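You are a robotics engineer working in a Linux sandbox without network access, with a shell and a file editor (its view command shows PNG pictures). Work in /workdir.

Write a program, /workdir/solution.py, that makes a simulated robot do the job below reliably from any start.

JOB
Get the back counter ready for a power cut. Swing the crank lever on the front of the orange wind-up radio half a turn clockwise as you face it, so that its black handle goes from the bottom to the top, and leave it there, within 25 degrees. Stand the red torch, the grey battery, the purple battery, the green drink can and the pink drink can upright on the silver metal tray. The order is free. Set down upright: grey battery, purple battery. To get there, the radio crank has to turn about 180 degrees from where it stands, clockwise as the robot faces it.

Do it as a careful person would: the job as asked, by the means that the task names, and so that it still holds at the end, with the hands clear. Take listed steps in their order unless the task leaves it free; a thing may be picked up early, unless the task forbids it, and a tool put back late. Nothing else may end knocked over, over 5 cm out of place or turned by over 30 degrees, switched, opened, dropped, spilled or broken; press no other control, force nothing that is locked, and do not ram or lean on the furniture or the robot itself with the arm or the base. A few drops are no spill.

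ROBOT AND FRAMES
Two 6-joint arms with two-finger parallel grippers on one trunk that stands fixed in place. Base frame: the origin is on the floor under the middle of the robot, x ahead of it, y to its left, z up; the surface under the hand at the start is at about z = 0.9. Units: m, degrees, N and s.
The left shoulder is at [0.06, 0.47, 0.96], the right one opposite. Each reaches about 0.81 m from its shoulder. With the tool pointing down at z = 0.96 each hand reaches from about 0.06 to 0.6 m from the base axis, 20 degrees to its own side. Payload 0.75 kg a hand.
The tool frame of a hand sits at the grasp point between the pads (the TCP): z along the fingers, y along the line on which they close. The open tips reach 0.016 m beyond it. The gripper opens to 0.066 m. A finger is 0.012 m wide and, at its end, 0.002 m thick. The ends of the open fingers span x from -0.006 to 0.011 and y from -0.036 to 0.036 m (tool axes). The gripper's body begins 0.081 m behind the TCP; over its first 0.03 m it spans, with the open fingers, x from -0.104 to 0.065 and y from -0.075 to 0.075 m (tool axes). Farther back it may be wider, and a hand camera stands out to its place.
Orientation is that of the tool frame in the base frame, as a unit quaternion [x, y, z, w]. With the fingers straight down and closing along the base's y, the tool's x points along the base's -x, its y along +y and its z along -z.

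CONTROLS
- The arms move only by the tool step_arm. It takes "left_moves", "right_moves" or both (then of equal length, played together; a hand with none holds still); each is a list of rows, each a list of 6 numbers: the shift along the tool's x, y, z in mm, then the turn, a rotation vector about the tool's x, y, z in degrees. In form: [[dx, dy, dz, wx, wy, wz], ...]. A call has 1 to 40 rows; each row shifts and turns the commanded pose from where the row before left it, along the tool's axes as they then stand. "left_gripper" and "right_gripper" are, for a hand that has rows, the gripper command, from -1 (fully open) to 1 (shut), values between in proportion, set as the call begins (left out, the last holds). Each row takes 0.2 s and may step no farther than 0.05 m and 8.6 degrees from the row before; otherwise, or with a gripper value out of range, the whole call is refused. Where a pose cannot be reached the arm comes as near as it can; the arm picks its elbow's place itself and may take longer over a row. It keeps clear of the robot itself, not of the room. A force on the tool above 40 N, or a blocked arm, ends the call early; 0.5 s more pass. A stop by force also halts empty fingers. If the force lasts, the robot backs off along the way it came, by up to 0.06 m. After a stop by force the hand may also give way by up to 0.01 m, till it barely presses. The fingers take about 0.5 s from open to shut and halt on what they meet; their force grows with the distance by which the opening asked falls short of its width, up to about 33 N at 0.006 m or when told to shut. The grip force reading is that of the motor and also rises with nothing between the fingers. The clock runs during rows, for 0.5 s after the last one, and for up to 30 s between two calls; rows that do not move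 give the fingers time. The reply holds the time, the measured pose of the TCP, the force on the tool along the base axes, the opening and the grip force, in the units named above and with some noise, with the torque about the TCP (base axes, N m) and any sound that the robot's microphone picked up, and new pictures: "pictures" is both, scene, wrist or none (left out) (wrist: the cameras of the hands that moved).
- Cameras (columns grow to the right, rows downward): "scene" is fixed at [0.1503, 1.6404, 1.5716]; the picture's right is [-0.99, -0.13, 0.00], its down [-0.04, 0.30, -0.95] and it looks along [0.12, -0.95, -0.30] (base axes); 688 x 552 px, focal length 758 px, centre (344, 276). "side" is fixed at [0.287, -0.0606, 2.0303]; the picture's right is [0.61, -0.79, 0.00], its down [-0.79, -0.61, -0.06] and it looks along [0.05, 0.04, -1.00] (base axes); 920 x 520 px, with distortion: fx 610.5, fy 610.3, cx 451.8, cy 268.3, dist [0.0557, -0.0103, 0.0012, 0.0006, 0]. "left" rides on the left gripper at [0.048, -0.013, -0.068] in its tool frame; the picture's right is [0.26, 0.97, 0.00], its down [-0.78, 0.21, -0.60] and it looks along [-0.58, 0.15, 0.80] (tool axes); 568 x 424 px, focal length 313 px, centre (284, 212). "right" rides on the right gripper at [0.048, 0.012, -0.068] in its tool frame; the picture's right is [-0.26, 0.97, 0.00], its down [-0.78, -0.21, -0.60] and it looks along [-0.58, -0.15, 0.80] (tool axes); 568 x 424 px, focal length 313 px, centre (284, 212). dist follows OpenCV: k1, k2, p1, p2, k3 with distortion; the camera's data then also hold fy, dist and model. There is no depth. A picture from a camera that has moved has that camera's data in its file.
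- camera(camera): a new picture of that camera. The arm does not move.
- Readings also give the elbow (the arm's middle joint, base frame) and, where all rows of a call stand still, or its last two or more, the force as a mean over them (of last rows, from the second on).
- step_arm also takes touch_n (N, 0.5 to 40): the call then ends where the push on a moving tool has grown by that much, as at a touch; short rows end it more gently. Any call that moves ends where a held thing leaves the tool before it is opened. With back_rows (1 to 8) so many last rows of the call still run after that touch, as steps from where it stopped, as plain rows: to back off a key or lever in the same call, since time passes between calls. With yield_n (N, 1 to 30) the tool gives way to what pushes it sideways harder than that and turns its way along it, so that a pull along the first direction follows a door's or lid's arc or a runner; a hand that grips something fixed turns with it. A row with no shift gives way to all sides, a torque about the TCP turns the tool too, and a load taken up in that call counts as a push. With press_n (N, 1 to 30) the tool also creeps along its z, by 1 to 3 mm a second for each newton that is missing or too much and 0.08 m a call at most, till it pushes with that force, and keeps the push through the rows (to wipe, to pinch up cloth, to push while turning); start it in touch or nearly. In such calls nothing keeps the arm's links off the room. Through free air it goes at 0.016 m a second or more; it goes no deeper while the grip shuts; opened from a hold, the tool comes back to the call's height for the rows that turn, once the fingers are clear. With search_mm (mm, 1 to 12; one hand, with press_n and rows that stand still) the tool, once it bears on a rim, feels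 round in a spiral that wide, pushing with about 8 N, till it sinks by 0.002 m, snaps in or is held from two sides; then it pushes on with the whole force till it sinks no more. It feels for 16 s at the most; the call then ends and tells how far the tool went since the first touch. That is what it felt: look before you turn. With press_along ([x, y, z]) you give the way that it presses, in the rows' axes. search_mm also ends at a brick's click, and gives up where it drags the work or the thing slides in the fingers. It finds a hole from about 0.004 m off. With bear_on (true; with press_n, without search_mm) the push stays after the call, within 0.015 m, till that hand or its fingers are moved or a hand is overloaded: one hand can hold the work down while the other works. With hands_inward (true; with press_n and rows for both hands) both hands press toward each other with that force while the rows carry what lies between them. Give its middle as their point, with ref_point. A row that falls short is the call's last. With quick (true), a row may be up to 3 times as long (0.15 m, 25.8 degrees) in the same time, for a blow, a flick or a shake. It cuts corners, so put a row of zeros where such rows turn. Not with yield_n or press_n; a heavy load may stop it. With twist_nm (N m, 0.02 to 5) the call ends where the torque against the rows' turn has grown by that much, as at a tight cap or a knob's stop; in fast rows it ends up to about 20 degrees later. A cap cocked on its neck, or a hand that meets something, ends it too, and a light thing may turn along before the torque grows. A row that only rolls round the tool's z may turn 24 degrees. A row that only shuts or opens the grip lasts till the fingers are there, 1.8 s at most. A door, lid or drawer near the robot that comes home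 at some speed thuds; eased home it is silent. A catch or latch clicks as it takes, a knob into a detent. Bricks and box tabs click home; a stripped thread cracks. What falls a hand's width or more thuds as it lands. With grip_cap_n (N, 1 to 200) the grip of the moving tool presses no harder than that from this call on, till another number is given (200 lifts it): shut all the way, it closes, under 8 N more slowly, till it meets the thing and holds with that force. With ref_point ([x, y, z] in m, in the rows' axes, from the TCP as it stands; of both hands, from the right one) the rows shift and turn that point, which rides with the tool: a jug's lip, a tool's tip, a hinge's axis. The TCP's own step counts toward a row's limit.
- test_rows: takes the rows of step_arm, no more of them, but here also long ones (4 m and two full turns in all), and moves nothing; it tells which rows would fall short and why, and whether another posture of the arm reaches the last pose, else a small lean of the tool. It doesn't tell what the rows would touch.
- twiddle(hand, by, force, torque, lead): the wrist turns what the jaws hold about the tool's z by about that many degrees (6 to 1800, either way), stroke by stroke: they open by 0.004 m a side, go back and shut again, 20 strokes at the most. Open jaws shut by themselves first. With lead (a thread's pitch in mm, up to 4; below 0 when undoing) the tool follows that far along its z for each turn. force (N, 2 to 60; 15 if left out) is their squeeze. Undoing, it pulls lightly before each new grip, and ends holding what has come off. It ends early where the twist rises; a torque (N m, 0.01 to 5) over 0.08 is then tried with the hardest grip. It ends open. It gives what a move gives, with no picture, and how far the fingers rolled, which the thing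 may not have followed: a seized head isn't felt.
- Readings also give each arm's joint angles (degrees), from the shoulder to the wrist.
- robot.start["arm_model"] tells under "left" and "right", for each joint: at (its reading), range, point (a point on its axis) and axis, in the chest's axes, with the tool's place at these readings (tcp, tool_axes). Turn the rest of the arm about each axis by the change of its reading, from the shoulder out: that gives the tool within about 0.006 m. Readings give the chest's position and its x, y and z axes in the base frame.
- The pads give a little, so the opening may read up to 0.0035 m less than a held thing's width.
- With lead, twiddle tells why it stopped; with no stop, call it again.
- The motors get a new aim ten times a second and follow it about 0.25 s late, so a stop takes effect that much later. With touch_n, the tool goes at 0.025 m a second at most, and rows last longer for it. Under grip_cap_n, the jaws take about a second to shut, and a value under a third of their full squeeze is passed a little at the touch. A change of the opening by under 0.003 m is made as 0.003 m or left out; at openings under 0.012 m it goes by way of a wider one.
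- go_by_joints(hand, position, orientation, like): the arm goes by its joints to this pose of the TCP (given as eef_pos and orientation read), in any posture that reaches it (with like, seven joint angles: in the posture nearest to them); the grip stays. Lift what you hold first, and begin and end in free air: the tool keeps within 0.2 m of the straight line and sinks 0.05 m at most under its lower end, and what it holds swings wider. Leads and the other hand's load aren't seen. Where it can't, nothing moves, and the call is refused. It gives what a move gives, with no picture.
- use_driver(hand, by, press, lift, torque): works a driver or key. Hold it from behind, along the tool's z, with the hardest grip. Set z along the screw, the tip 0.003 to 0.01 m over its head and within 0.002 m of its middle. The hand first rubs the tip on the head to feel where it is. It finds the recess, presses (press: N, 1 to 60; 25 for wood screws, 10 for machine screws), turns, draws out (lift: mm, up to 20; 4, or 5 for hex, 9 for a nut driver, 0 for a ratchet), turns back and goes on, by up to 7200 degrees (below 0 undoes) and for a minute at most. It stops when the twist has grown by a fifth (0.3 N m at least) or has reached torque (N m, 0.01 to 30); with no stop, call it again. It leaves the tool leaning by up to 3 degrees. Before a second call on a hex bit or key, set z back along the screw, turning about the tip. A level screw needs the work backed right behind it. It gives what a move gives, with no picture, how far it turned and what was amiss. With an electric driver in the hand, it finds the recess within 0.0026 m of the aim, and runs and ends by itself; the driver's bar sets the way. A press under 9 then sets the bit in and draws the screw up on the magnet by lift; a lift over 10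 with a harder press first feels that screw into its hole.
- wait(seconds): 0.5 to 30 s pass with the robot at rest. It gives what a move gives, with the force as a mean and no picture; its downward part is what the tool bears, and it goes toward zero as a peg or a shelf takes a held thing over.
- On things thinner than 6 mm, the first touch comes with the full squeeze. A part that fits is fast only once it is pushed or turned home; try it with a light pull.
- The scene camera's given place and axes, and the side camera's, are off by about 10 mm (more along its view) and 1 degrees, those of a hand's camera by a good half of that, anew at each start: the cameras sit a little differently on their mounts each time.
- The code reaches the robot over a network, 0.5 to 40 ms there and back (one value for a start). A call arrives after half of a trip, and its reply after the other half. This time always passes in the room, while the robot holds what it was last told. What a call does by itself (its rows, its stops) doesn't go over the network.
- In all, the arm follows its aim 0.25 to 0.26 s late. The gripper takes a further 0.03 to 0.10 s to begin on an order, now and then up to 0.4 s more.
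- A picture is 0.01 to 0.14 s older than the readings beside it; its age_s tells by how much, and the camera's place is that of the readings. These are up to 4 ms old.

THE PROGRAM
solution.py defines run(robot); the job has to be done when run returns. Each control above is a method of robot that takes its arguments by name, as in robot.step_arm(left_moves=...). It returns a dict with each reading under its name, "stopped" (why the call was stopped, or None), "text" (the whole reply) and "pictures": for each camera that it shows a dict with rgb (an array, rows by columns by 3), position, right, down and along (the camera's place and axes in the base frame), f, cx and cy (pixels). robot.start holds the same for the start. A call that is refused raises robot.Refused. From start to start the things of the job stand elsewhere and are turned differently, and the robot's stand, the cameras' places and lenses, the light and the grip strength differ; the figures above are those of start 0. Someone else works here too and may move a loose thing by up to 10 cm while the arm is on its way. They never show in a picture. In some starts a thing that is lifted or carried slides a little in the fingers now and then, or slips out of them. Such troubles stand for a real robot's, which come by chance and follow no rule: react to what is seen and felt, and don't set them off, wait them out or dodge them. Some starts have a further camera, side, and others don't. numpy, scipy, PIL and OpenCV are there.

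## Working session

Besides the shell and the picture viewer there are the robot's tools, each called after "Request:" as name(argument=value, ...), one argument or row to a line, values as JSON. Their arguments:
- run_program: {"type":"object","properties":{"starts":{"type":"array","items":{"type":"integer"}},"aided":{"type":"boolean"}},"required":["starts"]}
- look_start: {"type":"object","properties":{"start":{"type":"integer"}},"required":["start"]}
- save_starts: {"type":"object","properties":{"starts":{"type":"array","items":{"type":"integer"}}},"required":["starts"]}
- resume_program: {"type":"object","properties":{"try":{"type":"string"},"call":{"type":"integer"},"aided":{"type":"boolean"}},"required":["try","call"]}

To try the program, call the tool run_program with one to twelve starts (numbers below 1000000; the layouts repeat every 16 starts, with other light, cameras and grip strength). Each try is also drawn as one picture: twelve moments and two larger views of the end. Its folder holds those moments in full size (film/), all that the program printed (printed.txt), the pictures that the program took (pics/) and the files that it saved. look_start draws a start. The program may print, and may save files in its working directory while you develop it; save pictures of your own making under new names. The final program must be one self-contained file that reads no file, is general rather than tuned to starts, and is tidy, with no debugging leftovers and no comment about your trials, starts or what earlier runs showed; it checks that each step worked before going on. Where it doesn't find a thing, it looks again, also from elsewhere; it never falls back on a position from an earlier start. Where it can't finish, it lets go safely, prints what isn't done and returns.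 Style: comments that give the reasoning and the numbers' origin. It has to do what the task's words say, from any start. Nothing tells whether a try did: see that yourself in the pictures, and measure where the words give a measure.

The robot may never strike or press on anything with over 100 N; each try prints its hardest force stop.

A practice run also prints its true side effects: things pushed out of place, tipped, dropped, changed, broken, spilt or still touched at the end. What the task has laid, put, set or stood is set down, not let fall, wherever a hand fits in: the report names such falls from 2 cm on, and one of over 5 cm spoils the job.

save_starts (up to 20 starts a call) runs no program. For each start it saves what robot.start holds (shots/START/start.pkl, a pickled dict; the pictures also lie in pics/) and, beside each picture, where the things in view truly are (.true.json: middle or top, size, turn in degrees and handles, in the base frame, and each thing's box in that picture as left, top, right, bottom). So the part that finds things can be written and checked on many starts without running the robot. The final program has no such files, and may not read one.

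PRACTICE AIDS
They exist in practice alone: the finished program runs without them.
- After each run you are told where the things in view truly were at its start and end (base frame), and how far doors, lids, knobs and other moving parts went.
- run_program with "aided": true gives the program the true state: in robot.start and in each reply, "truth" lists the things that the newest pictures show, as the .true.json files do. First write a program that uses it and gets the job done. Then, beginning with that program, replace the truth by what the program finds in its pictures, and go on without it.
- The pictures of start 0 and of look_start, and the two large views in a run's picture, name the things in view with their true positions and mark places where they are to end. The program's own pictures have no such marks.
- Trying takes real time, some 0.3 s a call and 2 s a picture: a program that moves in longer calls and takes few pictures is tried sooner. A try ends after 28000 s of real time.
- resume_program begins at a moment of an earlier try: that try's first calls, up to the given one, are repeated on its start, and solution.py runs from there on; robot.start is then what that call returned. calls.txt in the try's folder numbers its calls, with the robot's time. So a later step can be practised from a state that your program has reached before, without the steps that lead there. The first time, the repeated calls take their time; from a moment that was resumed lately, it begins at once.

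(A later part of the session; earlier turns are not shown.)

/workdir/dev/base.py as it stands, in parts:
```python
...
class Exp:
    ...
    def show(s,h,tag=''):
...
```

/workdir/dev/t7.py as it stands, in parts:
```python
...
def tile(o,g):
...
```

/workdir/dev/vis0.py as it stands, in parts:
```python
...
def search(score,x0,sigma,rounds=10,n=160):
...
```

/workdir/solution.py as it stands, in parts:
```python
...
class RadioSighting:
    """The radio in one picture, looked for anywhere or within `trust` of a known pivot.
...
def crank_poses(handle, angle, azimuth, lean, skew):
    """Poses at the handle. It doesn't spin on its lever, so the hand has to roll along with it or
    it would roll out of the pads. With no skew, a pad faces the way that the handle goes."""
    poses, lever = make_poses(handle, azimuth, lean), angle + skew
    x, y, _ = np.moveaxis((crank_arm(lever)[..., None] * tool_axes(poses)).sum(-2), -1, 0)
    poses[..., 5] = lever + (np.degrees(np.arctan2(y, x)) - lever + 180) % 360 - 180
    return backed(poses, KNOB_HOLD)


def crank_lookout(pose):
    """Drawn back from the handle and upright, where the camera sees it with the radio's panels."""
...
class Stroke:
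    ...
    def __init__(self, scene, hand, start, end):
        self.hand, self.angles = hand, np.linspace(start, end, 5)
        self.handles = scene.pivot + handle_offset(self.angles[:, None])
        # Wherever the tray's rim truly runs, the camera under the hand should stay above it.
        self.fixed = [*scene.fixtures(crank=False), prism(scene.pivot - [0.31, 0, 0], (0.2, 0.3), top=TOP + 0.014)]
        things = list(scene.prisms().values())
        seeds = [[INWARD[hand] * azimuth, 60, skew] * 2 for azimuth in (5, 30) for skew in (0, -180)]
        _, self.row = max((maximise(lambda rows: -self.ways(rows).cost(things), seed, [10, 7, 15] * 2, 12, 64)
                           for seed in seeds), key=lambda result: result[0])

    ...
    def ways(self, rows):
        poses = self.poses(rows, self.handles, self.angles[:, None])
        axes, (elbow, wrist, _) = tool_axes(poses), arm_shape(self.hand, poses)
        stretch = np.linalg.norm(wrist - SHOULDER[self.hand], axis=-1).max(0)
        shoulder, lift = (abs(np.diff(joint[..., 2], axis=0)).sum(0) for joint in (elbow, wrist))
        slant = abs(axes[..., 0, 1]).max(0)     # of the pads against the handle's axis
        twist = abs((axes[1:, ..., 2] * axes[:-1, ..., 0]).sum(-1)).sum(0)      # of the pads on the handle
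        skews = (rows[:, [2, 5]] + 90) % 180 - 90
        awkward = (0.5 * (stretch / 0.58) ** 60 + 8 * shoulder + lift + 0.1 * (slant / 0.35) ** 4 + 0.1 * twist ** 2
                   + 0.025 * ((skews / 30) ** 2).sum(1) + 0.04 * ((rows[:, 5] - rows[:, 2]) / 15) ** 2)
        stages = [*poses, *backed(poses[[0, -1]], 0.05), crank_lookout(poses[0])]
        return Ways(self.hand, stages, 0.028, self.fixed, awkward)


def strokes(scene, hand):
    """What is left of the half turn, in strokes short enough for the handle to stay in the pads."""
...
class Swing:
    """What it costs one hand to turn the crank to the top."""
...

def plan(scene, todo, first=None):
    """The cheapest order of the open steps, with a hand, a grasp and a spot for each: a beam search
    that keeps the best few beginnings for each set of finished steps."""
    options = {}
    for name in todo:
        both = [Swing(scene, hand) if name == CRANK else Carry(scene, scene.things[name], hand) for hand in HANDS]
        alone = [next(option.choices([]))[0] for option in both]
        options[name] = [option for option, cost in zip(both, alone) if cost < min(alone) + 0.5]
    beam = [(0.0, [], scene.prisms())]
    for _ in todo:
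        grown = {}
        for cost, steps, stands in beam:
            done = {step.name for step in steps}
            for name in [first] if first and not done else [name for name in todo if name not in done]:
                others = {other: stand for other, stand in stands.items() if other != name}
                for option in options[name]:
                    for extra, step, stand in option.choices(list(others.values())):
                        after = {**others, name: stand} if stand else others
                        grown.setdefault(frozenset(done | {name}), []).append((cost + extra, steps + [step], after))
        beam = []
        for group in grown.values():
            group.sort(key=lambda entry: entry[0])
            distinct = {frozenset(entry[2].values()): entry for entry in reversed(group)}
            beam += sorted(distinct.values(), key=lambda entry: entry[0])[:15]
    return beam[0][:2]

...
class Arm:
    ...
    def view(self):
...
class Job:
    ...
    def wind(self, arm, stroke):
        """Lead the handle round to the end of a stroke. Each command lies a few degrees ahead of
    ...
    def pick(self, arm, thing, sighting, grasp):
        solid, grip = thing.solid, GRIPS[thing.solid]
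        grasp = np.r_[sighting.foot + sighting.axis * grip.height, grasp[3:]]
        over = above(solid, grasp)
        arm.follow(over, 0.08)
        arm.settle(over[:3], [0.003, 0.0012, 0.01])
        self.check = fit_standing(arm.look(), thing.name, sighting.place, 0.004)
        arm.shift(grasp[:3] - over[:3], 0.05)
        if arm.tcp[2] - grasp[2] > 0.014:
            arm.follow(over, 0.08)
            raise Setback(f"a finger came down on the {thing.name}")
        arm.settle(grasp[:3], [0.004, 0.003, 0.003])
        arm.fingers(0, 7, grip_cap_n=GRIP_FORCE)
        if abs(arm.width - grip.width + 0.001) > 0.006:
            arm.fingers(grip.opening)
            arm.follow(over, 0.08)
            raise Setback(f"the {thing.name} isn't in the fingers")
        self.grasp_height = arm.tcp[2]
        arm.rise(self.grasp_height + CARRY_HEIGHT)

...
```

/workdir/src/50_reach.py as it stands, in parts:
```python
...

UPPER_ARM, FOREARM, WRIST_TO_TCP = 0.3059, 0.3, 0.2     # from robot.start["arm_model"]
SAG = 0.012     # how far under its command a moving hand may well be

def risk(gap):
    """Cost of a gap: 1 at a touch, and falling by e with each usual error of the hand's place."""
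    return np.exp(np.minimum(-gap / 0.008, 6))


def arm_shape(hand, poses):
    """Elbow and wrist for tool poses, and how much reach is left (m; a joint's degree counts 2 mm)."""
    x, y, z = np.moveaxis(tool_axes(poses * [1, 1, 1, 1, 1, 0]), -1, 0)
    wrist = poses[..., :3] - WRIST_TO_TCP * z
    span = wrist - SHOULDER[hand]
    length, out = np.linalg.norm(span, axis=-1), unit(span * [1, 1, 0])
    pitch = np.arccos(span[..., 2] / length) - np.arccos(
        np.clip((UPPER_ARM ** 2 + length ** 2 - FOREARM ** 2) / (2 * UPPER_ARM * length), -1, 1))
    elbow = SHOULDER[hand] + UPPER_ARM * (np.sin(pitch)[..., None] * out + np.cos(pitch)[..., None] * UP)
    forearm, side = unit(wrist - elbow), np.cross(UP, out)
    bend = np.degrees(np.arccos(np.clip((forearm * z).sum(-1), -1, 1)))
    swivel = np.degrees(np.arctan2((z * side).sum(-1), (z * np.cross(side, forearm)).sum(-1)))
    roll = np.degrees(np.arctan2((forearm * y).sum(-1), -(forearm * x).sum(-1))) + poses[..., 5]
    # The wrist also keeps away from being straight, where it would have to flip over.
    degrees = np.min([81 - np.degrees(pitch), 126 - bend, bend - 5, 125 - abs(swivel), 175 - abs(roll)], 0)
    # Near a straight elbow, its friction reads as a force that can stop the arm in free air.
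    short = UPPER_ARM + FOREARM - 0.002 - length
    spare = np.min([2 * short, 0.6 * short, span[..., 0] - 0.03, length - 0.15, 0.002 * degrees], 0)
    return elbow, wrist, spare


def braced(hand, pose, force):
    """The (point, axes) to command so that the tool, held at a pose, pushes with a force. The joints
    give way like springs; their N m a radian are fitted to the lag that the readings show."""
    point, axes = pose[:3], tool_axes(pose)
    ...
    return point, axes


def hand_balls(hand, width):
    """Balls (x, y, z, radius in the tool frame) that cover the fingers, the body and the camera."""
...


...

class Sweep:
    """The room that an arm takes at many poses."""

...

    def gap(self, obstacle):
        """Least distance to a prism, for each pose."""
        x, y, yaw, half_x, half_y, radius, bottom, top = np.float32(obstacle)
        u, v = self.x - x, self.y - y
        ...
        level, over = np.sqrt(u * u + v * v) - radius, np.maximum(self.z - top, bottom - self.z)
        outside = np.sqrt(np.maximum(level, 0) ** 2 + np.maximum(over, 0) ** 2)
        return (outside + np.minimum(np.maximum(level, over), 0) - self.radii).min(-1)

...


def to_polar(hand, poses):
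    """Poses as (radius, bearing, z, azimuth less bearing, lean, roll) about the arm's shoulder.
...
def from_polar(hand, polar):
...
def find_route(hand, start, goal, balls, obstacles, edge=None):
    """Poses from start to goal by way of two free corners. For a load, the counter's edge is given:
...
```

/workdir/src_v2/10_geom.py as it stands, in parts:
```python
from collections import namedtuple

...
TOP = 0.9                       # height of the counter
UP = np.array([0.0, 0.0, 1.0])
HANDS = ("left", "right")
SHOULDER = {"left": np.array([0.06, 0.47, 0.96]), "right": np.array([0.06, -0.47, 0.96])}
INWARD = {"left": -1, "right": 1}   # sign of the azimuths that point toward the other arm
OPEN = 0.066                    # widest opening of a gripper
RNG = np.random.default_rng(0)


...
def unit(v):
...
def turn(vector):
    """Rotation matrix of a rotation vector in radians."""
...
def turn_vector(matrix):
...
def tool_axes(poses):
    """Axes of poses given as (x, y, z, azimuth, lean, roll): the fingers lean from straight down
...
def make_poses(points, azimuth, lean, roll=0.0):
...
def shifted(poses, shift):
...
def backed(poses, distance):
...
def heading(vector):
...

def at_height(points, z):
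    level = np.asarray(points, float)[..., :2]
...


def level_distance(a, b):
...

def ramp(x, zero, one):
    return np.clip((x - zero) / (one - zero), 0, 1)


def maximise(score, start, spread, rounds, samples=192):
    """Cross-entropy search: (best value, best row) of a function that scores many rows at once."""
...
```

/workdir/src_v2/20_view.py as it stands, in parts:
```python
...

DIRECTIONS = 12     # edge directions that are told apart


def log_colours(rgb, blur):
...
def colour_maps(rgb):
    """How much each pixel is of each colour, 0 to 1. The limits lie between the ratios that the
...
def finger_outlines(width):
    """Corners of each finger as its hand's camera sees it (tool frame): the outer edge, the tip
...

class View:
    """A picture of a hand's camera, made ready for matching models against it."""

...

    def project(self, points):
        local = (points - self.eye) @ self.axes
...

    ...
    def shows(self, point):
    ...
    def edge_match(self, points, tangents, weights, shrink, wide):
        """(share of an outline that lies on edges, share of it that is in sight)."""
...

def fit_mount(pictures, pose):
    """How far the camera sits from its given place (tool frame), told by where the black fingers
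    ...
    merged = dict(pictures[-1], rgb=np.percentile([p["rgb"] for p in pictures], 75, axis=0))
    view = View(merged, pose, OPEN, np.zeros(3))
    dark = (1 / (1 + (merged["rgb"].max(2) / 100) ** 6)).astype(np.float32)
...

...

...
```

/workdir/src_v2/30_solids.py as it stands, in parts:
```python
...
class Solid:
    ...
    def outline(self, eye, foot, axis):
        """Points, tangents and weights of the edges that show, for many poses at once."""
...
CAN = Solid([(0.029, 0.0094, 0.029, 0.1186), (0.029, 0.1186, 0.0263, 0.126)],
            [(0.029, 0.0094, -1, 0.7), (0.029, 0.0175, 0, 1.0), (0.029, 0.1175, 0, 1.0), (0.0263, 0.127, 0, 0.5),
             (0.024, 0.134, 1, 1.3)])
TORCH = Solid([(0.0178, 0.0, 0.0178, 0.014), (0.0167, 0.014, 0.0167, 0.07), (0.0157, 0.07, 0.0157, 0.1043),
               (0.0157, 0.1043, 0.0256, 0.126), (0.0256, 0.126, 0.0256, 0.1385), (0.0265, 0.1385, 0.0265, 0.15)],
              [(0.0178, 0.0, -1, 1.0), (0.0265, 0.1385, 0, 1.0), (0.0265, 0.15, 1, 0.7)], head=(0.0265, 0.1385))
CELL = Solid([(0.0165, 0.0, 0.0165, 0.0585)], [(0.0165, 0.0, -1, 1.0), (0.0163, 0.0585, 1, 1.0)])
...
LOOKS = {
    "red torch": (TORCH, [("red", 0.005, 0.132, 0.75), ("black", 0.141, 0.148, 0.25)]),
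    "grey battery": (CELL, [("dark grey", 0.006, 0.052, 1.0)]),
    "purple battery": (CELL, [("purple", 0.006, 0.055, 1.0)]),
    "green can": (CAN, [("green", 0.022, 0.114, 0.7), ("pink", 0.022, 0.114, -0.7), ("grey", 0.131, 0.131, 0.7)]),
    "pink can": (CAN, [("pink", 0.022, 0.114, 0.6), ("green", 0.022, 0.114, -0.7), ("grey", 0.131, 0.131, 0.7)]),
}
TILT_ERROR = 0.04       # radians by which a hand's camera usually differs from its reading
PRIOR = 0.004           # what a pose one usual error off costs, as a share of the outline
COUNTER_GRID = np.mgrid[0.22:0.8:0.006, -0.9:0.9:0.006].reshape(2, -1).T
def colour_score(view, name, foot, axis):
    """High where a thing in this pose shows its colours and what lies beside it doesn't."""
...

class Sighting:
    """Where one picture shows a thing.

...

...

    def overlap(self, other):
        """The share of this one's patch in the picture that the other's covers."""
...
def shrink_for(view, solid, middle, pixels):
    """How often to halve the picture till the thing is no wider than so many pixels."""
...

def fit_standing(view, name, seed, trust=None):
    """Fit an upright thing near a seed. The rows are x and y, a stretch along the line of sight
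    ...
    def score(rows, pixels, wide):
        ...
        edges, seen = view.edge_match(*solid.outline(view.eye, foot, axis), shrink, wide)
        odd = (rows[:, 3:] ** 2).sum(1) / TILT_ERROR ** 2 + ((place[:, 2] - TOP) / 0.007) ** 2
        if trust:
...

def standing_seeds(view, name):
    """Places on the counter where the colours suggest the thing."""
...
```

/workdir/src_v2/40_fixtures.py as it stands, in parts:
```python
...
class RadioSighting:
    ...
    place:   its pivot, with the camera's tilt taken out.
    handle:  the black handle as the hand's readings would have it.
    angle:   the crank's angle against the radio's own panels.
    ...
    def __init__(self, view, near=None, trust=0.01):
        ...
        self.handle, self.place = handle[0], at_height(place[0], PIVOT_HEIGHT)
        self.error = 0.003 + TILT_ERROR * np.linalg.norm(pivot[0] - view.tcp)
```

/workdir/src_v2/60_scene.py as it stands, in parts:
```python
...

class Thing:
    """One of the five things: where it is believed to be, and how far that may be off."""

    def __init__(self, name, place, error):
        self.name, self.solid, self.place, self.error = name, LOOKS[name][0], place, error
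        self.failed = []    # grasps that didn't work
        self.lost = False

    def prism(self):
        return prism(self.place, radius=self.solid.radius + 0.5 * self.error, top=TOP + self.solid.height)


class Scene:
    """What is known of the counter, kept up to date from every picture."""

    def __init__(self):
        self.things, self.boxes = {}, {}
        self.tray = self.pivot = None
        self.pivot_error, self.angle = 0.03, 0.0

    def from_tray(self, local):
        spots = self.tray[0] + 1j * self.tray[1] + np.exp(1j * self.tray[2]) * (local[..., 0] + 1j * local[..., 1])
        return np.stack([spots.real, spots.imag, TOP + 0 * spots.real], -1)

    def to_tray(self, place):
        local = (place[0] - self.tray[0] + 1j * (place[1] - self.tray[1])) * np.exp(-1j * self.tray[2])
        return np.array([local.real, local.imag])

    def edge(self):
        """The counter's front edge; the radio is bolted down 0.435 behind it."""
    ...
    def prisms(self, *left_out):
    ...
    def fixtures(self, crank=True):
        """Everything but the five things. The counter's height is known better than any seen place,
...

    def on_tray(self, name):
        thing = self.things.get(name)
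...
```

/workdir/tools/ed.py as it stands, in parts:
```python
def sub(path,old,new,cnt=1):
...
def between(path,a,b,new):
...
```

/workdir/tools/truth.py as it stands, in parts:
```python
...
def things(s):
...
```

```bash
cd /workdir && cat > dev/g5.py <<'E'
import re,glob,numpy as np
rows=[]
for f in sorted(glob.glob('runs/019_*/trace.txt')):
    T=[l for l in open(f) if ' lag ' in l]
    for k,l in enumerate(T):
        w=l.split(); p=np.array(re.search(r't\d+ \((.*?)\)',l)[1].split(),float)/1000; lag=np.array(re.search(r'lag \((.*?)\)',l)[1].split(),float)
        r=np.hypot(p[0]-.06,p[1]-(.47 if w[1]=='l' else -.47)); wd=float(w[-2][1:]) if w[-2][0]=='w' else 0; g=float(w[-1][1:]) if w[-1][0]=='g' else 0
        load='none' if g<5 else 'can' if wd>53 else 'torch' if wd>45 else 'cell'
        prev=T[k-1].split()[2]
        if w[2]=='rise/shift' and prev=='rise/shift': rows.append((f[14:16],'up',load,r,lag[2]))
        if w[2]=='pick/shift' or (w[2]=='set_down/shift' and prev=='set_down/shift' and T[k-2].split()[2]!='set_down/shift'): rows.append((f[14:16],'dn',load,r,lag[2]))
for d in ('up','dn'):
    for load in ('none','cell','torch','can'):
        A=np.array([x[3:] for x in rows if x[1]==d and x[2]==load]); o=A[:,0].argsort(); A=A[o]
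        print(d,load,len(A),'per m %.1f +- %.1f |'%((A[:,1]/A[:,0]).mean(),(A[:,1]/A[:,0]).std()),' '.join('%.2f:%.0f'%tuple(a) for a in A[::max(1,len(A)//18)]))
for s in sorted({x[0] for x in rows}): print(s,*['%s %.1f'%(d,np.mean([x[4]/x[3] for x in rows if x[0]==s and x[1]==d and x[2]!='can'] or [0])) for d in ('up','dn')])
E
python dev/g5.py
```

```text
up none 56 per m -31.3 +- 8.2 | 0.37:-7 0.45:-12 0.47:-16 0.50:-24 0.52:-17 0.54:-23 0.57:-20 0.59:-30 0.60:-6 0.62:-15 0.62:-18 0.62:-5 0.62:-18 0.62:-19 0.62:-18 0.62:-18 0.63:-25 0.65:-24 0.65:-25
up cell 15 per m -42.2 +- 7.5 | 0.26:-9 0.35:-10 0.38:-15 0.42:-16 0.45:-20 0.47:-18 0.47:-20 0.48:-21 0.51:-20 0.52:-20 0.53:-22 0.55:-25 0.56:-24 0.64:-37 0.64:-37
up torch 7 per m -30.1 +- 7.2 | 0.32:-10 0.33:-9 0.36:-10 0.37:-15 0.39:-14 0.40:-13 0.70:-11
up can 16 per m -47.8 +- 6.6 | 0.29:-12 0.29:-10 0.31:-16 0.32:-13 0.33:-19 0.35:-20 0.38:-15 0.39:-17 0.43:-21 0.43:-19 0.44:-22 0.47:-24 0.50:-24 0.50:-23 0.62:-34 0.62:-35
dn none 35 per m 11.8 +- 5.8 | 0.27:5 0.30:3 0.30:6 0.32:0 0.33:6 0.33:5 0.33:6 0.33:-2 0.35:6 0.36:-1 0.36:7 0.37:4 0.38:5 0.39:5 0.39:6 0.40:2 0.40:8 0.43:5 0.43:7 0.44:5 0.45:3 0.45:5 0.47:6 0.47:7 0.48:7 0.49:5 0.50:8 0.51:7 0.53:8 0.54:5 0.55:6 0.57:8 0.62:5 0.64:4 0.70:3
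dn cell 14 per m 9.5 +- 6.3 | 0.37:6 0.43:3 0.47:4 0.49:1 0.51:8 0.52:5 0.53:8 0.54:-5 0.57:6 0.57:9 0.60:7 0.61:7 0.65:6 0.66:7
dn torch 7 per m 3.6 +- 13.3 | 0.45:6 0.46:5 0.53:8 0.58:-2 0.59:-15 0.60:4 0.62:7
dn can 13 per m -2.7 +- 7.3 | 0.43:-5 0.44:2 0.49:0 0.50:-5 0.52:3 0.54:3 0.58:-4 0.60:-8 0.61:3 0.63:-4 0.63:-4 0.64:4 0.67:-5
32 up -41.0 dn 6.9
33 up -29.5 dn 11.0
34 up -34.7 dn 9.6
35 up -31.5 dn 11.5
36 up -33.3 dn 9.5
37 up -40.2 dn 8.7
38 up -31.8 dn 14.3
39 up -29.1 dn 0.0
```

```bash
cd /workdir && rm -rf src_v3 && cp -r src src_v3 && PYTHONPATH=tools python - <<'E'
from ed import *
# ---- geometry: the arm's shape moves up, since the pictures' correction needs it
sub('src/10_geom.py','''OPEN = 0.066                    # widest opening of a gripper
''','''OPEN = 0.066                    # widest opening of a gripper
UPPER_ARM, FOREARM, WRIST_TO_TCP = 0.3059, 0.3, 0.2     # from robot.start["arm_model"]
''')
sub('src/10_geom.py','''def ramp(x, zero, one):''','''def elbow_for(hand, wrist):
    """Where the elbow is, and the angles of the shoulder (from upright) and of the elbow."""
    span = wrist - SHOULDER[hand]
    length = np.linalg.norm(span, axis=-1)
    inner, outer = (np.arccos(np.clip((a ** 2 + length ** 2 - b ** 2) / (2 * a * length), -1, 1))
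                    for a, b in ((UPPER_ARM, FOREARM), (FOREARM, UPPER_ARM)))
    pitch = np.arccos(span[..., 2] / length) - inner
    upper = np.sin(pitch)[..., None] * unit(span * [1, 1, 0]) + np.cos(pitch)[..., None] * UP
    return SHOULDER[hand] + UPPER_ARM * upper, np.stack([pitch, inner + outer], -1)


def wrist_joints(hand, tcp, axes):
    """The axes of the three joints that meet in the wrist, as columns."""
    wrist = tcp - WRIST_TO_TCP * axes[:, 2]
    forearm = unit(wrist - elbow_for(hand, wrist)[0])
    return np.array([forearm, unit(np.cross(forearm, axes[:, 2])), axes[:, 2]]).T


def ramp(x, zero, one):''')

between('src/20_view.py','class View:','    def project(self, points):','''class Bias:
    """How a hand truly stands against its readings. The TCP itself is read well, but each wrist joint
    is off by a few degrees. That is learnt, by least squares, from how the upright things and the
    square radio appear."""

    def __init__(self, hand):
        self.hand, self.mount = hand, np.zeros(3)       # the camera's shift from its given place
        self.weights, self.evidence = np.diag(np.radians([2.5, 1.8, 4.0]) ** -2), np.zeros(3)

    def tilt(self, tcp, axes):
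        """The rotation vector from the axes as read to the true ones, and how far that may be off."""
        joints, spread = wrist_joints(self.hand, tcp, axes), np.linalg.inv(self.weights)
        return joints @ spread @ self.evidence, np.sqrt(np.trace(joints @ spread @ joints.T) / 3 + TILT_NOISE ** 2)

    def learn(self, view, tilt):
        """Take in the tilt that a view had left; an upright thing tells only its x and y."""
        rows = wrist_joints(self.hand, view.tcp, view.tool)[:len(tilt)]
        self.weights += rows.T @ rows / TILT_NOISE ** 2
        self.evidence += rows.T @ (view.tilt[:len(tilt)] + tilt) / TILT_NOISE ** 2


class View:
    """A picture of a hand's camera, made ready for matching models against it."""

    def __init__(self, picture, pose, width, bias):
        self.picture, self.bias, (self.tcp, self.tool) = picture, bias, pose
        self.rgb, self.focal, self.centre = picture["rgb"], picture["f"], np.array([picture["cx"], picture["cy"]])
        self.colours, self.edges = colour_maps(self.rgb), {}
        self.align()
        free = np.zeros(self.rgb.shape[:2], np.uint8)
        free[1:-1, 1:-1] = 1
        for corners in finger_outlines(width):
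            a, b, c, d = self.project(self.tcp + corners @ (turn(self.tilt) @ self.tool).T)
            cv2.fillPoly(free, [np.int32([b + 6 * (a - b), b, c, c + 6 * (d - c)])], 0)
        self.free = cv2.erode(free, np.ones((7, 7), np.uint8))

    def align(self):
        """Place the camera by what is known of its hand's bias now."""
        self.tilt, self.doubt = self.bias.tilt(self.tcp, self.tool)
        self.axes = turn(self.tilt) @ np.array([self.picture[name] for name in ("right", "down", "along")]).T
        self.eye = self.tcp + turn(self.tilt) @ (self.picture["position"] - self.tcp + self.tool @ self.bias.mount)

''')
sub('src/20_view.py','''DIRECTIONS = 12     # edge directions that are told apart
''','''DIRECTIONS = 12     # edge directions that are told apart
TILT_NOISE = 0.022  # radians by which the tilt that one picture shows differs from the hand's usual one
''')
sub('src/20_view.py','def fit_mount(pictures, pose):','def fit_mount(hand, pictures, pose):')
sub('src/20_view.py','View(merged, pose, OPEN, np.zeros(3))','View(merged, pose, OPEN, Bias(hand))')

# ---- solids: standing or lying
sub('src/30_solids.py','''TILT_ERROR = 0.04       # radians by which a hand's camera usually differs from its reading
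''','')
between('src/30_solids.py','class Sighting:','    def overlap(self, other):','''def lies(axis):
    return axis[2] < 0.7


def middle_of(solid, place, axis):
    """The middle of a thing that stands or lies at a place on the counter."""
    return at_height(place, TOP + (solid.radius if lies(axis) else solid.height / 2))


def place_error(view, point):
    """How far a seen place may be off: the hand's own error, and its tilt's over the distance."""
    return 0.004 + (view.doubt + 0.005) * np.linalg.norm(point - view.tcp)


class Sighting:
    """Where one picture shows a thing.

    foot, axis:  its pose as it appears from the hand; the fingers go by this.
    place:       the spot under its middle, with what is left of the camera's tilt taken out.
    error:       how far that may be off.
    """

    def __init__(self, view, name, foot, axis, place, expected):
        solid = LOOKS[name][0]
        self.view, self.name, self.foot, self.axis, self.place = view, name, foot, axis, at_height(place, TOP)
        middle = foot + axis * solid.height / 2
        self.range, self.error = np.linalg.norm(middle - view.eye), place_error(view, middle)
        points, tangents, weights = solid.outline(view.eye, foot[None], axis[None])
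        edges, seen = view.edge_match(points, tangents, weights, shrink_for(view, solid, middle, 110), False)
        self.seen = float(seen[0])
        self.enough = self.seen > (0.33 if expected else 0.6)      # less of it will do where it is known to be
        self.edges = float(edges[0]) / max(self.seen, 0.45 if expected else 0.6)
        self.colour = float(colour_score(view, name, foot[None], axis[None])[0])
        self.score = self.edges + 0.5 * self.colour
        self.hull = cv2.convexHull(np.float32(np.clip(view.project(points[0]), -2000, 2000)))

''')
between('src/30_solids.py','def fit_standing(','def standing_seeds(','''def fit_thing(view, name, place, axis=UP, trust=None):
    """Fit a thing near a place and an axis. The rows are x and y, a stretch along the line of sight
    and two tilts. For an upright thing these stand for the camera's error; a lying one may point
    anywhere, and it slopes a little where it rests on its head or on the tray's rim."""
    solid = LOOKS[name][0]
    seed, lying = middle_of(solid, place, axis), lies(axis)
    across, doubts = ([np.cross(UP, axis), UP], [0.5, 0.07]) if lying else (np.eye(3)[:2], view.doubt)

    def poses(rows):
        middle = view.eye + (at_height(rows, seed[2]) - view.eye) * np.exp(rows[:, 2:3])
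        axes = unit(axis + rows[:, 3:] @ across)
        level = middle if lying else middle + np.cross(np.cross(axes, UP), middle - view.tcp)
        return middle - axes * solid.height / 2, axes, level

    def score(rows, pixels, wide):
        foot, axes, level = poses(rows)
        edges, seen = view.edge_match(*solid.outline(view.eye, foot, axes), shrink_for(view, solid, seed, pixels), wide)
        odd = ((rows[:, 3:] / doubts) ** 2).sum(1) + ((level[:, 2] - seed[2]) / 0.007) ** 2
        if trust:
            odd += ((level - seed)[:, :2] ** 2).sum(1) / trust ** 2
        return edges + 0.3 * (1 - seen) + 0.3 * colour_score(view, name, foot, axes) - PRIOR * odd

    spread = [solid.radius / 3, solid.radius / 3, 0.04, 0.15 if lying else 0.03, 0.03]
    best, row = -9.0, None
    for _ in range(3):      # labels hold many edges, so one search alone can get stuck
        _, rough = maximise(lambda rows: score(rows, 60, True), [*seed[:2], 0, 0, 0], spread, 6)
        value, fine = maximise(lambda rows: score(rows, 110, False), rough, [0.001, 0.001, 0.02, 0.02, 0.02], 7, 128)
        if value > best:
            best, row = value, fine
        if best < 0.42:     # not worth another search
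            break
    return Sighting(view, name, *(x[0] for x in poses(row[None])), expected=bool(trust))


''')
sub('src/40_fixtures.py','/ TILT_ERROR ** 2','/ view.doubt ** 2')
sub('src/40_fixtures.py','''        self.error = 0.003 + TILT_ERROR * np.linalg.norm(pivot[0] - view.tcp)''','''        self.view, self.tilt, self.error = view, -row[3:6], place_error(view, pivot[0])''')
sub('src/40_fixtures.py','handle:  the black handle as the hand\'s readings would have it.','handle:  the black handle as it appears from the hand.')

# ---- reach
between('src/50_reach.py','UPPER_ARM, FOREARM','def risk(','''SAG = 0.008     # how far under its aim a moving hand may well be


''')
between('src/50_reach.py','def arm_shape(','    bend = np','''def arm_shape(hand, poses):
    """Elbow and wrist for tool poses, and how much reach is left (m; a joint's degree counts 2 mm)."""
    x, y, z = np.moveaxis(tool_axes(poses * [1, 1, 1, 1, 1, 0]), -1, 0)
    wrist = poses[..., :3] - WRIST_TO_TCP * z
    span, (elbow, angles) = wrist - SHOULDER[hand], elbow_for(hand, wrist)
    length, forearm, side = np.linalg.norm(span, axis=-1), unit(wrist - elbow), unit(np.cross(UP, span))
''')
sub('src/50_reach.py','81 - np.degrees(pitch)','81 - np.degrees(angles[..., 0])')
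between('src/50_reach.py','def braced(','def hand_balls(','''def braced(hand, pose, force, lead=(0, 0)):
    """The (point, axes) to command so that the tool, held at a pose, pushes with a force. The joints
    give way like springs; their N m a radian are fitted to the lag that the readings show. The
    shoulder and the elbow are sent further by their `lead`."""
    point, axes = pose[:3], tool_axes(pose)
    elbow, wrist, _ = arm_shape(hand, pose)
    shoulder, (forearm, hinge, _) = SHOULDER[hand], wrist_joints(hand, point, axes).T
    side = unit(np.cross(UP, wrist - shoulder))
    for joint, axis, stiffness, extra in ((wrist, hinge, 60, 0), (wrist, forearm, 60, 0), (elbow, side, 250, lead[1]),
                                          (shoulder, side, 190, lead[0]), (shoulder, UP, 210, 0)):
        give = turn(axis * (np.cross(pose[:3] - joint, force) @ axis / stiffness + extra))
        point, axes = joint + give @ (point - joint), give @ axes
    return point, axes


''')
E
cat > src/80_arm.py <<'E'

# ---------------------------------------------------------------- one arm

# The shoulder and the elbow trail their command by a set angle whichever way they turn, and the
# shoulder also droops. Far out, that is 0.03 m between going up and going down. A little less than
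# the measured angles is made up for, so that nothing overshoots.
FRICTION, DROOP = np.radians([0.8, 0.32]), np.radians([0.5, 0.0])


class Setback(Exception):
    """A step didn't work out; the job looks again and plans anew."""


class Arm:
    """One arm.

    pose:     where its tool is meant to be.
    command:  what the robot was last told, as (point, axes); rows are relative to that.
    """

    def __init__(self, robot, hand):
        self.robot, self.hand, self.bias = robot, hand, Bias(hand)
        self.read(robot.start)
        self.command, self.slack, self.weight = (self.tcp, self.axes), DROOP, 0.0
        self.pose = make_poses(self.tcp, heading(-self.axes[:, 0]), 0)

    def read(self, reply):
        self.tcp = np.array(reply[self.hand + "_eef_pos"])
        self.axes = Rotation.from_quat(reply[self.hand + "_orientation"]).as_matrix()
        self.width, self.picture = reply[self.hand + "_width"], reply["pictures"].get(self.hand)
        self.force, self.reply = np.array(reply[self.hand + "_ft_force"]), reply
        self.pushing = None     # the arm's length and the force, while it is told to push

    def play(self, frames, rest=2, **options):
        """Command (point, axes) frames in turn, then stand still. Gives why it stopped, if it did."""
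        rows, commands = [], [self.command]
        for point, axes in [*frames, *[frames[-1] if frames else self.command] * rest]:
            start, start_axes = commands[-1]
            spin = turn_vector(start_axes.T @ axes)
            count = 1 + int(max(np.linalg.norm(point - start) / 0.045, np.degrees(np.linalg.norm(spin)) / 8))
            for k in range(count):
                rows.append((np.r_[1000 * (point - start) @ commands[-1][1], np.degrees(spin)] / count).tolist())
                commands.append((start + (point - start) * (k + 1) / count, start_axes @ turn(spin * (k + 1) / count)))
        for k in range(0, len(rows), 40):
            try:
                self.read(self.robot.step_arm(**{self.hand + "_moves": rows[k:k + 40]}, **options))
            except self.robot.Refused as why:
                return f"a move was refused: {why}"
            self.command = commands[min(k + 40, len(rows))]
            stopped = self.reply["stopped"] or self.hand + " hand out of reach" in self.reply["text"] and "out of reach"
            if stopped:
                self.reset()
                return stopped
        return None

    def reset(self):
        """After a stop, or a pose out of reach, the robot changes its command without telling just
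        how. Sending the arm to where it is makes the command known again."""
        self.command, self.slack = (self.tcp, self.axes), DROOP
        try:
            self.read(self.robot.go_by_joints(hand=self.hand, position=self.tcp.tolist(),
                                              orientation=self.reply[self.hand + "_orientation"],
                                              like=self.reply[self.hand + "_joint angles"]))
        except self.robot.Refused as why:
            print(f"The {self.hand} arm's command may be a little off: {why}")

    def follow(self, poses, speed=0.15, **options):
        """Go through poses at about a speed in m/s, easing in and out."""
        poses = np.vstack([self.pose, poses])
        legs = np.diff(poses, axis=0)
        rows = np.maximum(np.linalg.norm(legs[:, :3], axis=1) / (0.2 * speed), abs(legs[:, 3:]).sum(1) / (40 * speed))
        marks = np.r_[0, np.cumsum(rows + 1e-6)]
        pace = np.r_[0, np.cumsum(np.sin(np.linspace(0.25, np.pi - 0.25, 1 + int(1.3 * marks[-1]))) ** 0.5)]
        poses = np.array([np.interp(marks[-1] * pace / pace[-1], marks, column) for column in poses.T]).T
        frames = []
        for pose, change in zip(poses[1:], np.diff(elbow_for(self.hand, backed(poses, WRIST_TO_TCP)[:, :3])[1], axis=0)):
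            self.slack = np.clip(self.slack + 5 * change, -FRICTION, FRICTION)      # crosses over as a joint turns back
            frames.append(braced(self.hand, pose, self.weight * UP, self.slack - DROOP))
        stopped = self.play(frames, **options)
        self.pose = poses[-1]
        if stopped:
            miss = np.linalg.norm(poses[:, :3] - self.tcp, axis=1) + 0.1 * np.linalg.norm(tool_axes(poses) - self.axes, axis=(1, 2))
            self.pose = np.r_[self.tcp, poses[miss.argmin(), 3:]]
            raise Setback(stopped)

    def shift(self, shift, speed=0.06, **options):
        self.follow(shifted(self.pose, shift), speed, **options)

    def rise(self, height):
        """Straight up till the readings show a height."""
        for _ in range(4):
            if self.tcp[2] < height - 0.004:
                self.shift((height - self.tcp[2]) * UP, 0.05, rest=1)

    def settle(self, point, tolerance):
        """Friction leaves the tool some millimetres off its aim, so the aim is moved by what is
        missing, till that is within a tolerance: ahead, to the side and up."""
        side = unit(self.axes[:, 1] * [1, 1, 0])
        frame = np.array([np.cross(side, UP), side, UP])
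        for _ in range(7):
            missing = frame @ (point - self.tcp)
            if (abs(missing) <= tolerance).all():
                return
            self.shift(np.clip(0.8 * missing * (abs(missing) > 0.5 * np.array(tolerance)), -0.01, 0.01) @ frame, rest=1)

    def squared(self, pose, axis):
        """The pose, rolled so that the fingers truly close at right angles to an axis."""
        axes = tool_axes(pose)
        x, y, _ = axis @ turn(self.bias.tilt(pose[:3], axes)[0]) @ axes
        return pose + [0, 0, 0, 0, 0, np.clip(np.degrees(np.arctan(y / x)), -15, 15)]

    def fingers(self, opening, rest=4, **options):
        self.play([], rest, **{self.hand + "_gripper": 1 - 2 * opening / OPEN}, **options)

    def look(self):
        self.picture = None
        for _ in range(3):
            self.play([], 1, pictures="wrist")
            if self.picture:
                return View(self.picture, (self.tcp, self.axes), self.width, self.bias)
        raise Setback(f"the {self.hand} camera gives no picture")

E
sed -n '/    def push(self/,$p' src_v3/80_arm.py >> src/80_arm.py; grep -n "fit_standing\|TILT_ERROR\|\.mount\|arm.opening\|\.view()" src/*.py dev/hook.py dev/lib.py; python - <<'E'
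import pickle
L=pickle.load(open('/workdir/runs/019_start37/log.pkl','rb'))
r=L[1][2]; print({k:(type(v).__name__) for k,v in r.items()}); print({k:type(v).__name__ for k,v in L[0][2]['pictures']['left'].items()})
print([ (i,n) for i,(n,k,r) in enumerate(L) if n!='step_arm'][:5]); i=[i for i,(n,k,r) in enumerate(L) if n=='go_by_joints'][0]; print(L[i-1][2]['text'][-500:]); print(L[i][2]['text'][-700:], L[i][2]['time']-L[i-1][2]['time'])
E
```

```text
src/20_view.py:65:        self.hand, self.mount = hand, np.zeros(3)       # the camera's shift from its given place
src/20_view.py:99:        self.eye = self.tcp + turn(self.tilt) @ (self.picture["position"] - self.tcp + self.tool @ self.bias.mount)
src/60_scene.py:77:                rated.append((0.1, fit_standing(view, name, thing.place, thing.error + 0.005)))
src/60_scene.py:78:            rated += [(0.0, fit_standing(view, name, seed)) for seed in seeds]
src/90_job.py:55:                arm.mount = mount
src/90_job.py:56:            views += [View(picture, pose, OPEN, arm.mount) for picture, pose in shots]
src/90_job.py:182:        self.check = fit_standing(arm.look(), thing.name, sighting.place, 0.004)
{'stopped': 'NoneType', 'text': 'str', 'time': 'float', 'left_eef_pos': 'list', 'left_orientation': 'list', 'left_ft_force': 'list', 'left_wrist_torque': 'list', 'left_width': 'float', 'left_finger_force': 'float', 'left_joint angles': 'list', 'left_elbow': 'list', 'right_eef_pos': 'list', 'right_orientation': 'list', 'right_ft_force': 'list', 'right_wrist_torque': 'list', 'right_width': 'float', 'right_finger_force': 'float', 'right_joint angles': 'list', 'right_elbow': 'list', "left joints allow a turn about the tool's z of": 'list', 'chest position': 'list', 'chest axes': 'list', 'truth': 'list', 'pictures': 'dict'}
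{'position': 'ndarray', 'right': 'ndarray', 'down': 'ndarray', 'along': 'ndarray', 'f': 'float', 'cx': 'float', 'cy': 'float', 'age_s': 'float', 'rgb': 'ndarray'}
[(0, 'start'), (246, 'go_by_joints'), (256, 'go_by_joints'), (266, 'go_by_joints'), (276, 'go_by_joints')]
[-7.1, -13.0, -11.3]
right_wrist_torque: [0.13, -0.12, -0.05]
right_width: 0.0538
right_finger_force: 0.1
right_joint angles: [62.6, 30.7, 0.0, 17.2, -0.5, 122.3, 0.5]
right_elbow: [0.154, -0.289, 1.1879]
right hand out of reach, approached as far as the arm can: row 5 (row 5: the arm is stretched; short by 0.008 m and 2.0 degrees)
right joints allow a turn about the tool's z of: [170.0, -170.0]
chest position: [-0.0, -0.0001, 0.96]
chest axes: [[1.0, 0.0, 0.0], [0.0, 1.0, 0.0], [0.0, 0.0, 1.0]]
os: [0.1707, 0.306, 1.2688]
left_orientation: [0.467, 0.878, -0.045, 0.094]
left_ft_force: [-2.4, 7.4, -17.9]
left_wrist_torque: [-0.4, -0.18, -0.07]
left_width: 0.0656
left_finger_force: 0.1
left_joint angles: [56.5, -23.0, 0.0, 69.9, -0.7, 121.2, 0.0]
left_elbow: [0.026, 0.522, 1.2591]
right_eef_pos: [0.2734, -0.0601, 1.1874]
right_orientation: [-0.512, 0.855, 0.039, 0.069]
right_ft_force: [-7.8, -15.0, -11.3]
right_wrist_torque: [0.31, -0.12, 0.02]
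right_width: 0.0538
right_finger_force: 0.1
right_joint angles: [62.7, 31.0, 0.0, 17.7, -0.4, 122.3, 0.5]
right_elbow: [0.154, -0.2881, 1.187]
chest position: [-0.0, -0.0001, 0.96]
chest axes: [[1.0, 0.0, 0.0], [0.0, 1.0, 0.0], [0.0, 0.0, 1.0]] 0.7999999999999545
```

```bash
cd /workdir && PYTHONPATH=tools python - <<'E'
from ed import *
# ---------------- scene
between('src/60_scene.py','class Thing:','    def from_tray(','''class Thing:
    """One of the five things: where it is believed to be, how far that may be off, and its axis
    from the foot to the top."""

    def __init__(self, name, place, error, axis=UP):
        self.name, self.solid, self.place, self.error, self.axis = name, LOOKS[name][0], place, error, axis
        self.lost = False

    def top(self):
        return 2 * middle_of(self.solid, self.place, self.axis)[2] - TOP

    def prism(self):
        half = (self.solid.height / 2 - 0.6 * self.solid.radius, 0) if lies(self.axis) else (0, 0)
        return prism(self.place, half, self.solid.radius + 0.5 * self.error, top=self.top(),
                     yaw=float(np.radians(heading(self.axis))))


class Scene:
    """What is known of the counter, kept up to date from every picture."""

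    def __init__(self):
        self.things, self.boxes = {}, {}
        self.tray = self.pivot = None
        self.pivot_error, self.angle = 0.03, 0.0
        self.failed = defaultdict(list)     # for each step, the grasps that didn't work

''')
between('src/60_scene.py','    def on_tray(',None,'''    def missing(self, name):
        return name not in self.things or self.things[name].lost

    def on_tray(self, name):
        if self.missing(name) or lies(self.things[name].axis):
            return False
        thing = self.things[name]
        return bool((abs(self.to_tray(thing.place)) < TRAY_FLOOR - thing.solid.radius + 0.008).all())

    def plausible(self, sighting):
        """Clear enough, not a part of the radio, and no farther off than someone may have moved it."""
        x, y, _ = sighting.place - self.pivot
        return (sighting.score > 0.62 and sighting.enough and sighting.range < 0.7
                and not (x > -0.03 and abs(y - 0.035) < 0.15 + x)
                and (self.missing(sighting.name) or level_distance(sighting.place, self.things[sighting.name].place) < 0.15))

    def sightings(self, view):
        """The best reading of one picture: no thing twice, and no two things in one patch of it.
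        Only a thing that has gone missing is looked for lying down."""
        rated = []
        for name in LOOKS:
            seeds, thing = [(place, UP) for place in standing_seeds(view, name)], self.things.get(name)
            if thing and view.shows(at_height(thing.place, 0.2 * TOP + 0.8 * thing.top())):
                rated.append((0.1, fit_thing(view, name, thing.place, thing.axis, thing.error + 0.005)))
            if thing and (thing.lost or lies(thing.axis)):
                seeds += lying_seeds(view, name)
            rated += [(0.0, fit_thing(view, name, *seed)) for seed in seeds]
        kept = []
        for _, sighting in sorted(rated, key=lambda entry: -entry[0] - entry[1].score):
            if self.plausible(sighting) and not any(
                    other.name == sighting.name or sighting.overlap(other) > 0.55
                    or level_distance(other.place, sighting.place) < 0.03 for other in kept):
                kept.append(sighting)
        return kept

    def see_things(self, views):
        """Take in what some pictures show of the five things. Gives the nearest sighting of each."""
        found, nearest = [sighting for view in views for sighting in self.sightings(view)], {}
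        for name in LOOKS:
            own = [sighting for sighting in found if sighting.name == name]
            groups = [[b for b in own if b.agrees(a)] for a in own]
            group = max(groups, key=lambda group: sum((s.score - 0.5) / s.error for s in group), default=None)
            if not group:
                continue
            best = min(group, key=lambda sighting: sighting.error)
            place = np.average([s.place for s in group], 0, [s.error ** -2 for s in group])
            if not self.missing(name) and best.agrees(self.things[name]):
                thing = self.things[name]
                place = np.average([place, thing.place], 0, [best.error ** -2, thing.error ** -2])
                error = min(best.error, thing.error)
            elif max(sighting.score for sighting in group) > 0.72:      # a new place needs more proof
                error = best.error
            else:
                continue
            self.things[name], nearest[name] = Thing(name, place, error, best.axis if lies(best.axis) else UP), best
            for sighting in group:
                if sighting.score > 0.85 and sighting.seen > 0.55 and not lies(sighting.axis):
                    sighting.view.bias.learn(sighting.view, np.cross(sighting.axis, UP)[:2])
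        return nearest

    def see_radio(self, view):
        """Take in the radio if the picture shows it clearly."""
        sighting = RadioSighting(view, self.pivot, self.pivot_error + 0.005)
        if sighting.score < 0.42:
            return None
        if sighting.score > 0.5:
            view.bias.learn(view, sighting.tilt)
        if sighting.error < self.pivot_error + 0.002:
            self.pivot, self.pivot_error = sighting.place, sighting.error
        self.angle = sighting.angle
        return sighting
''')
sub('src/10_geom.py','from collections import namedtuple','from collections import Counter, defaultdict, namedtuple')
sub('src/10_geom.py','''def at_height(''','''def wrapped(degrees):
    return (degrees + 180) % 360 - 180


def at_height(''')
sub('src/30_solids.py','''    def overlap(self, other):''','''    def agrees(self, other):
        """Whether this fits another sighting, or what is believed of the thing."""
        return (lies(self.axis) == lies(other.axis)
                and level_distance(self.place, other.place) < 1.3 * (self.error + other.error))

    def overlap(self, other):''')
open('/workdir/src/30_solids.py','a').write('''

def lying_seeds(view, name):
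    """Places and axes on the counter where the colours suggest the thing lying down."""
    return []
''')
E
cat > src/70_plan.py <<'E'

# ---------------------------------------------------------------- order, grasps and spots

# How far from its foot a thing is held, its width there, the opening on the way in and its weight.
# Upright, each is held above its middle, so it hangs straight, and far enough below its top to stay
# in the pads if it slides a little. Lying, it is held close to its middle, so it doesn't swing.
Grip = namedtuple("Grip", "height width opening weight")
GRIPS = {CAN: Grip(0.095, 0.058, OPEN, 3.0), TORCH: Grip(0.135, 0.053, OPEN, 1.0), CELL: Grip(0.04, 0.033, 0.054, 1.2)}
LYING_GRIPS = {CAN: GRIPS[CAN]._replace(height=0.08), TORCH: GRIPS[TORCH]._replace(height=0.072, width=0.033),
               CELL: GRIPS[CELL]._replace(height=0.036)}
LEANS = np.array([25, 35, 45, 55, 62])[:, None, None]       # angles between the fingers and a thing's axis
SWINGS = np.arange(-45, 46, 15)                             # azimuths of the hand, from straight out
KNOB_OPENING = 0.052
KNOB_HOLD = 0.004       # the handle is held this far beyond the TCP, which spares that much reach
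CARRY_HEIGHT = 0.035    # clears the tray's rim of 0.018 though the thing slides a little in the pads
TRAY_FLOOR = np.array([0.18, 0.12])     # half the length and width inside the rim
CRANK = "crank"
Step = namedtuple("Step", "name hand take put")


def grip_for(thing):
    return (LYING_GRIPS if lies(thing.axis) else GRIPS)[thing.solid]


def above(grasp, top):
    """Straight over a grasp, with the fingertips a centimetre higher than the thing's top."""
    return shifted(grasp, UP * (top + 0.026 - grasp[..., 2:3]))


def lookout(grasp, top, lying):
    """Drawn back from `above` till most of the thing is in sight. The camera sees no more steeply
    down than the fingers point, so a tall thing and a big lean need more room."""
    axes = tool_axes(grasp)
    if lying:
        return shifted(above(grasp, top), 0.03 * axes[..., 0] * [1, 1, 0] - 0.05 * axes[..., 2])
    back = np.clip(1.1 * (top - TOP) * np.tan(np.radians(grasp[..., 4:5])) - 0.1, 0.045, 0.1)
    return shifted(above(grasp, top), 0.005 * UP - back * unit(axes[..., 2] * [1, 1, 0]))


def stages(grasps, top, lying):
    return [grasps, above(grasps, top), lookout(grasps, top, lying)]


def hold_point(foot, axis, grip):
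    """Where the TCP goes. On a lying thing it stays a little high, so the tips clear the counter."""
    point = foot + axis * grip.height
    return at_height(point, max(point[2], TOP + 0.022))


def upright_grasps(hand, places, grip):
    points = at_height(places, TOP + grip.height)[:, None]
    return make_poses(points, heading(points - SHOULDER[hand]) + SWINGS, LEANS)


def lying_grasps(hand, thing, leans):
    """What the upright grasps become when the thing lies, with the hand more or less above it."""
    solid, axis, leans = thing.solid, thing.axis, np.radians(leans)[..., None]
    point = hold_point(middle_of(solid, thing.place, axis) - axis * solid.height / 2, axis, grip_for(thing))
    aside, spin = unit(np.cross(UP, axis)), np.radians(np.tile(np.arange(-30, 31, 10), 2))[:, None]
    toward = np.cos(spin) * np.cross(aside, axis) + np.sin(spin) * aside
    x, z = -np.cos(leans) * toward - np.sin(leans) * axis, np.sin(leans) * toward - np.cos(leans) * axis
    # A hand that points back toward the robot is given as leaning backward, not as turned round.
    bearing = heading(point - SHOULDER[hand])
    outward = np.where(abs(wrapped(heading(z) - bearing)) > 90, -1, 1)
    poses = make_poses(point, bearing + wrapped(heading(outward[..., None] * z) - bearing),
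                       outward * np.degrees(np.arccos(-z[..., 2])))
    poses[..., 5] = heading((x[..., None] * tool_axes(poses)).sum(-2)) % 360 - np.repeat([0, 360], len(spin) // 2)
    return poses


def tried(poses, failed):
    """The cost of being close to grasps that have failed."""
    return sum(0.4 * np.exp(-(((poses - pose)[..., 3:] / 12) ** 2).sum(-1)) for pose in failed)


class Ways:
    """Poses that a hand could use, each with the stages that lead to it, and what they cost."""

    def __init__(self, hand, stages, width, fixed, extra):
        self.poses, self.known = stages[0], {}
        self.sweep = Sweep(hand, np.array(stages), hand_balls(hand, width))
        self.base = extra + risk(self.sweep.spare.min(0)) + sum(map(self.near, fixed))

    def near(self, obstacle):
        if obstacle not in self.known:
            self.known[obstacle] = risk(self.sweep.gap(obstacle).min(0))
        return self.known[obstacle]

    def cost(self, obstacles):
        return self.base + sum(map(self.near, obstacles))


class Carry:
    """The ways for one hand to stand one thing on the tray. The hand leans there by the angle at
    which it took hold of the thing's axis, so the thing comes down upright."""

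    def __init__(self, scene, thing, hand):
        self.thing, self.hand = thing, hand
        solid, grip, lying, fixed = thing.solid, grip_for(thing), lies(thing.axis), scene.fixtures()
        awkward = 0.03 * (SWINGS / 45) ** 2 + 0.03 * ((LEANS - 42) / 20) ** 2
        takes = lying_grasps(hand, thing, LEANS) if lying else upright_grasps(hand, thing.place[None], grip)
        self.take = Ways(hand, stages(takes, thing.top(), lying), grip.opening, fixed,
                         tried(takes, scene.failed[thing.name]) + (0 if lying else awkward))
        local = np.mgrid[-0.125:0.126:0.03125, -0.066:0.067:0.033].reshape(2, -1).T
        self.spots = scene.from_tray(local)
        rim = risk(TRAY_FLOOR - abs(local) - solid.radius - 0.008).sum(1)
        way, puts = thing.place - self.spots, upright_grasps(hand, self.spots, grip)
        arrival = shifted(puts, (0.06 * unit(way) + CARRY_HEIGHT * UP)[:, None])
        self.put = Ways(hand, [*stages(puts, TOP + solid.height, False), arrival], grip.opening, fixed,
                        awkward + (rim + 0.3 * np.linalg.norm(way, axis=1))[:, None])
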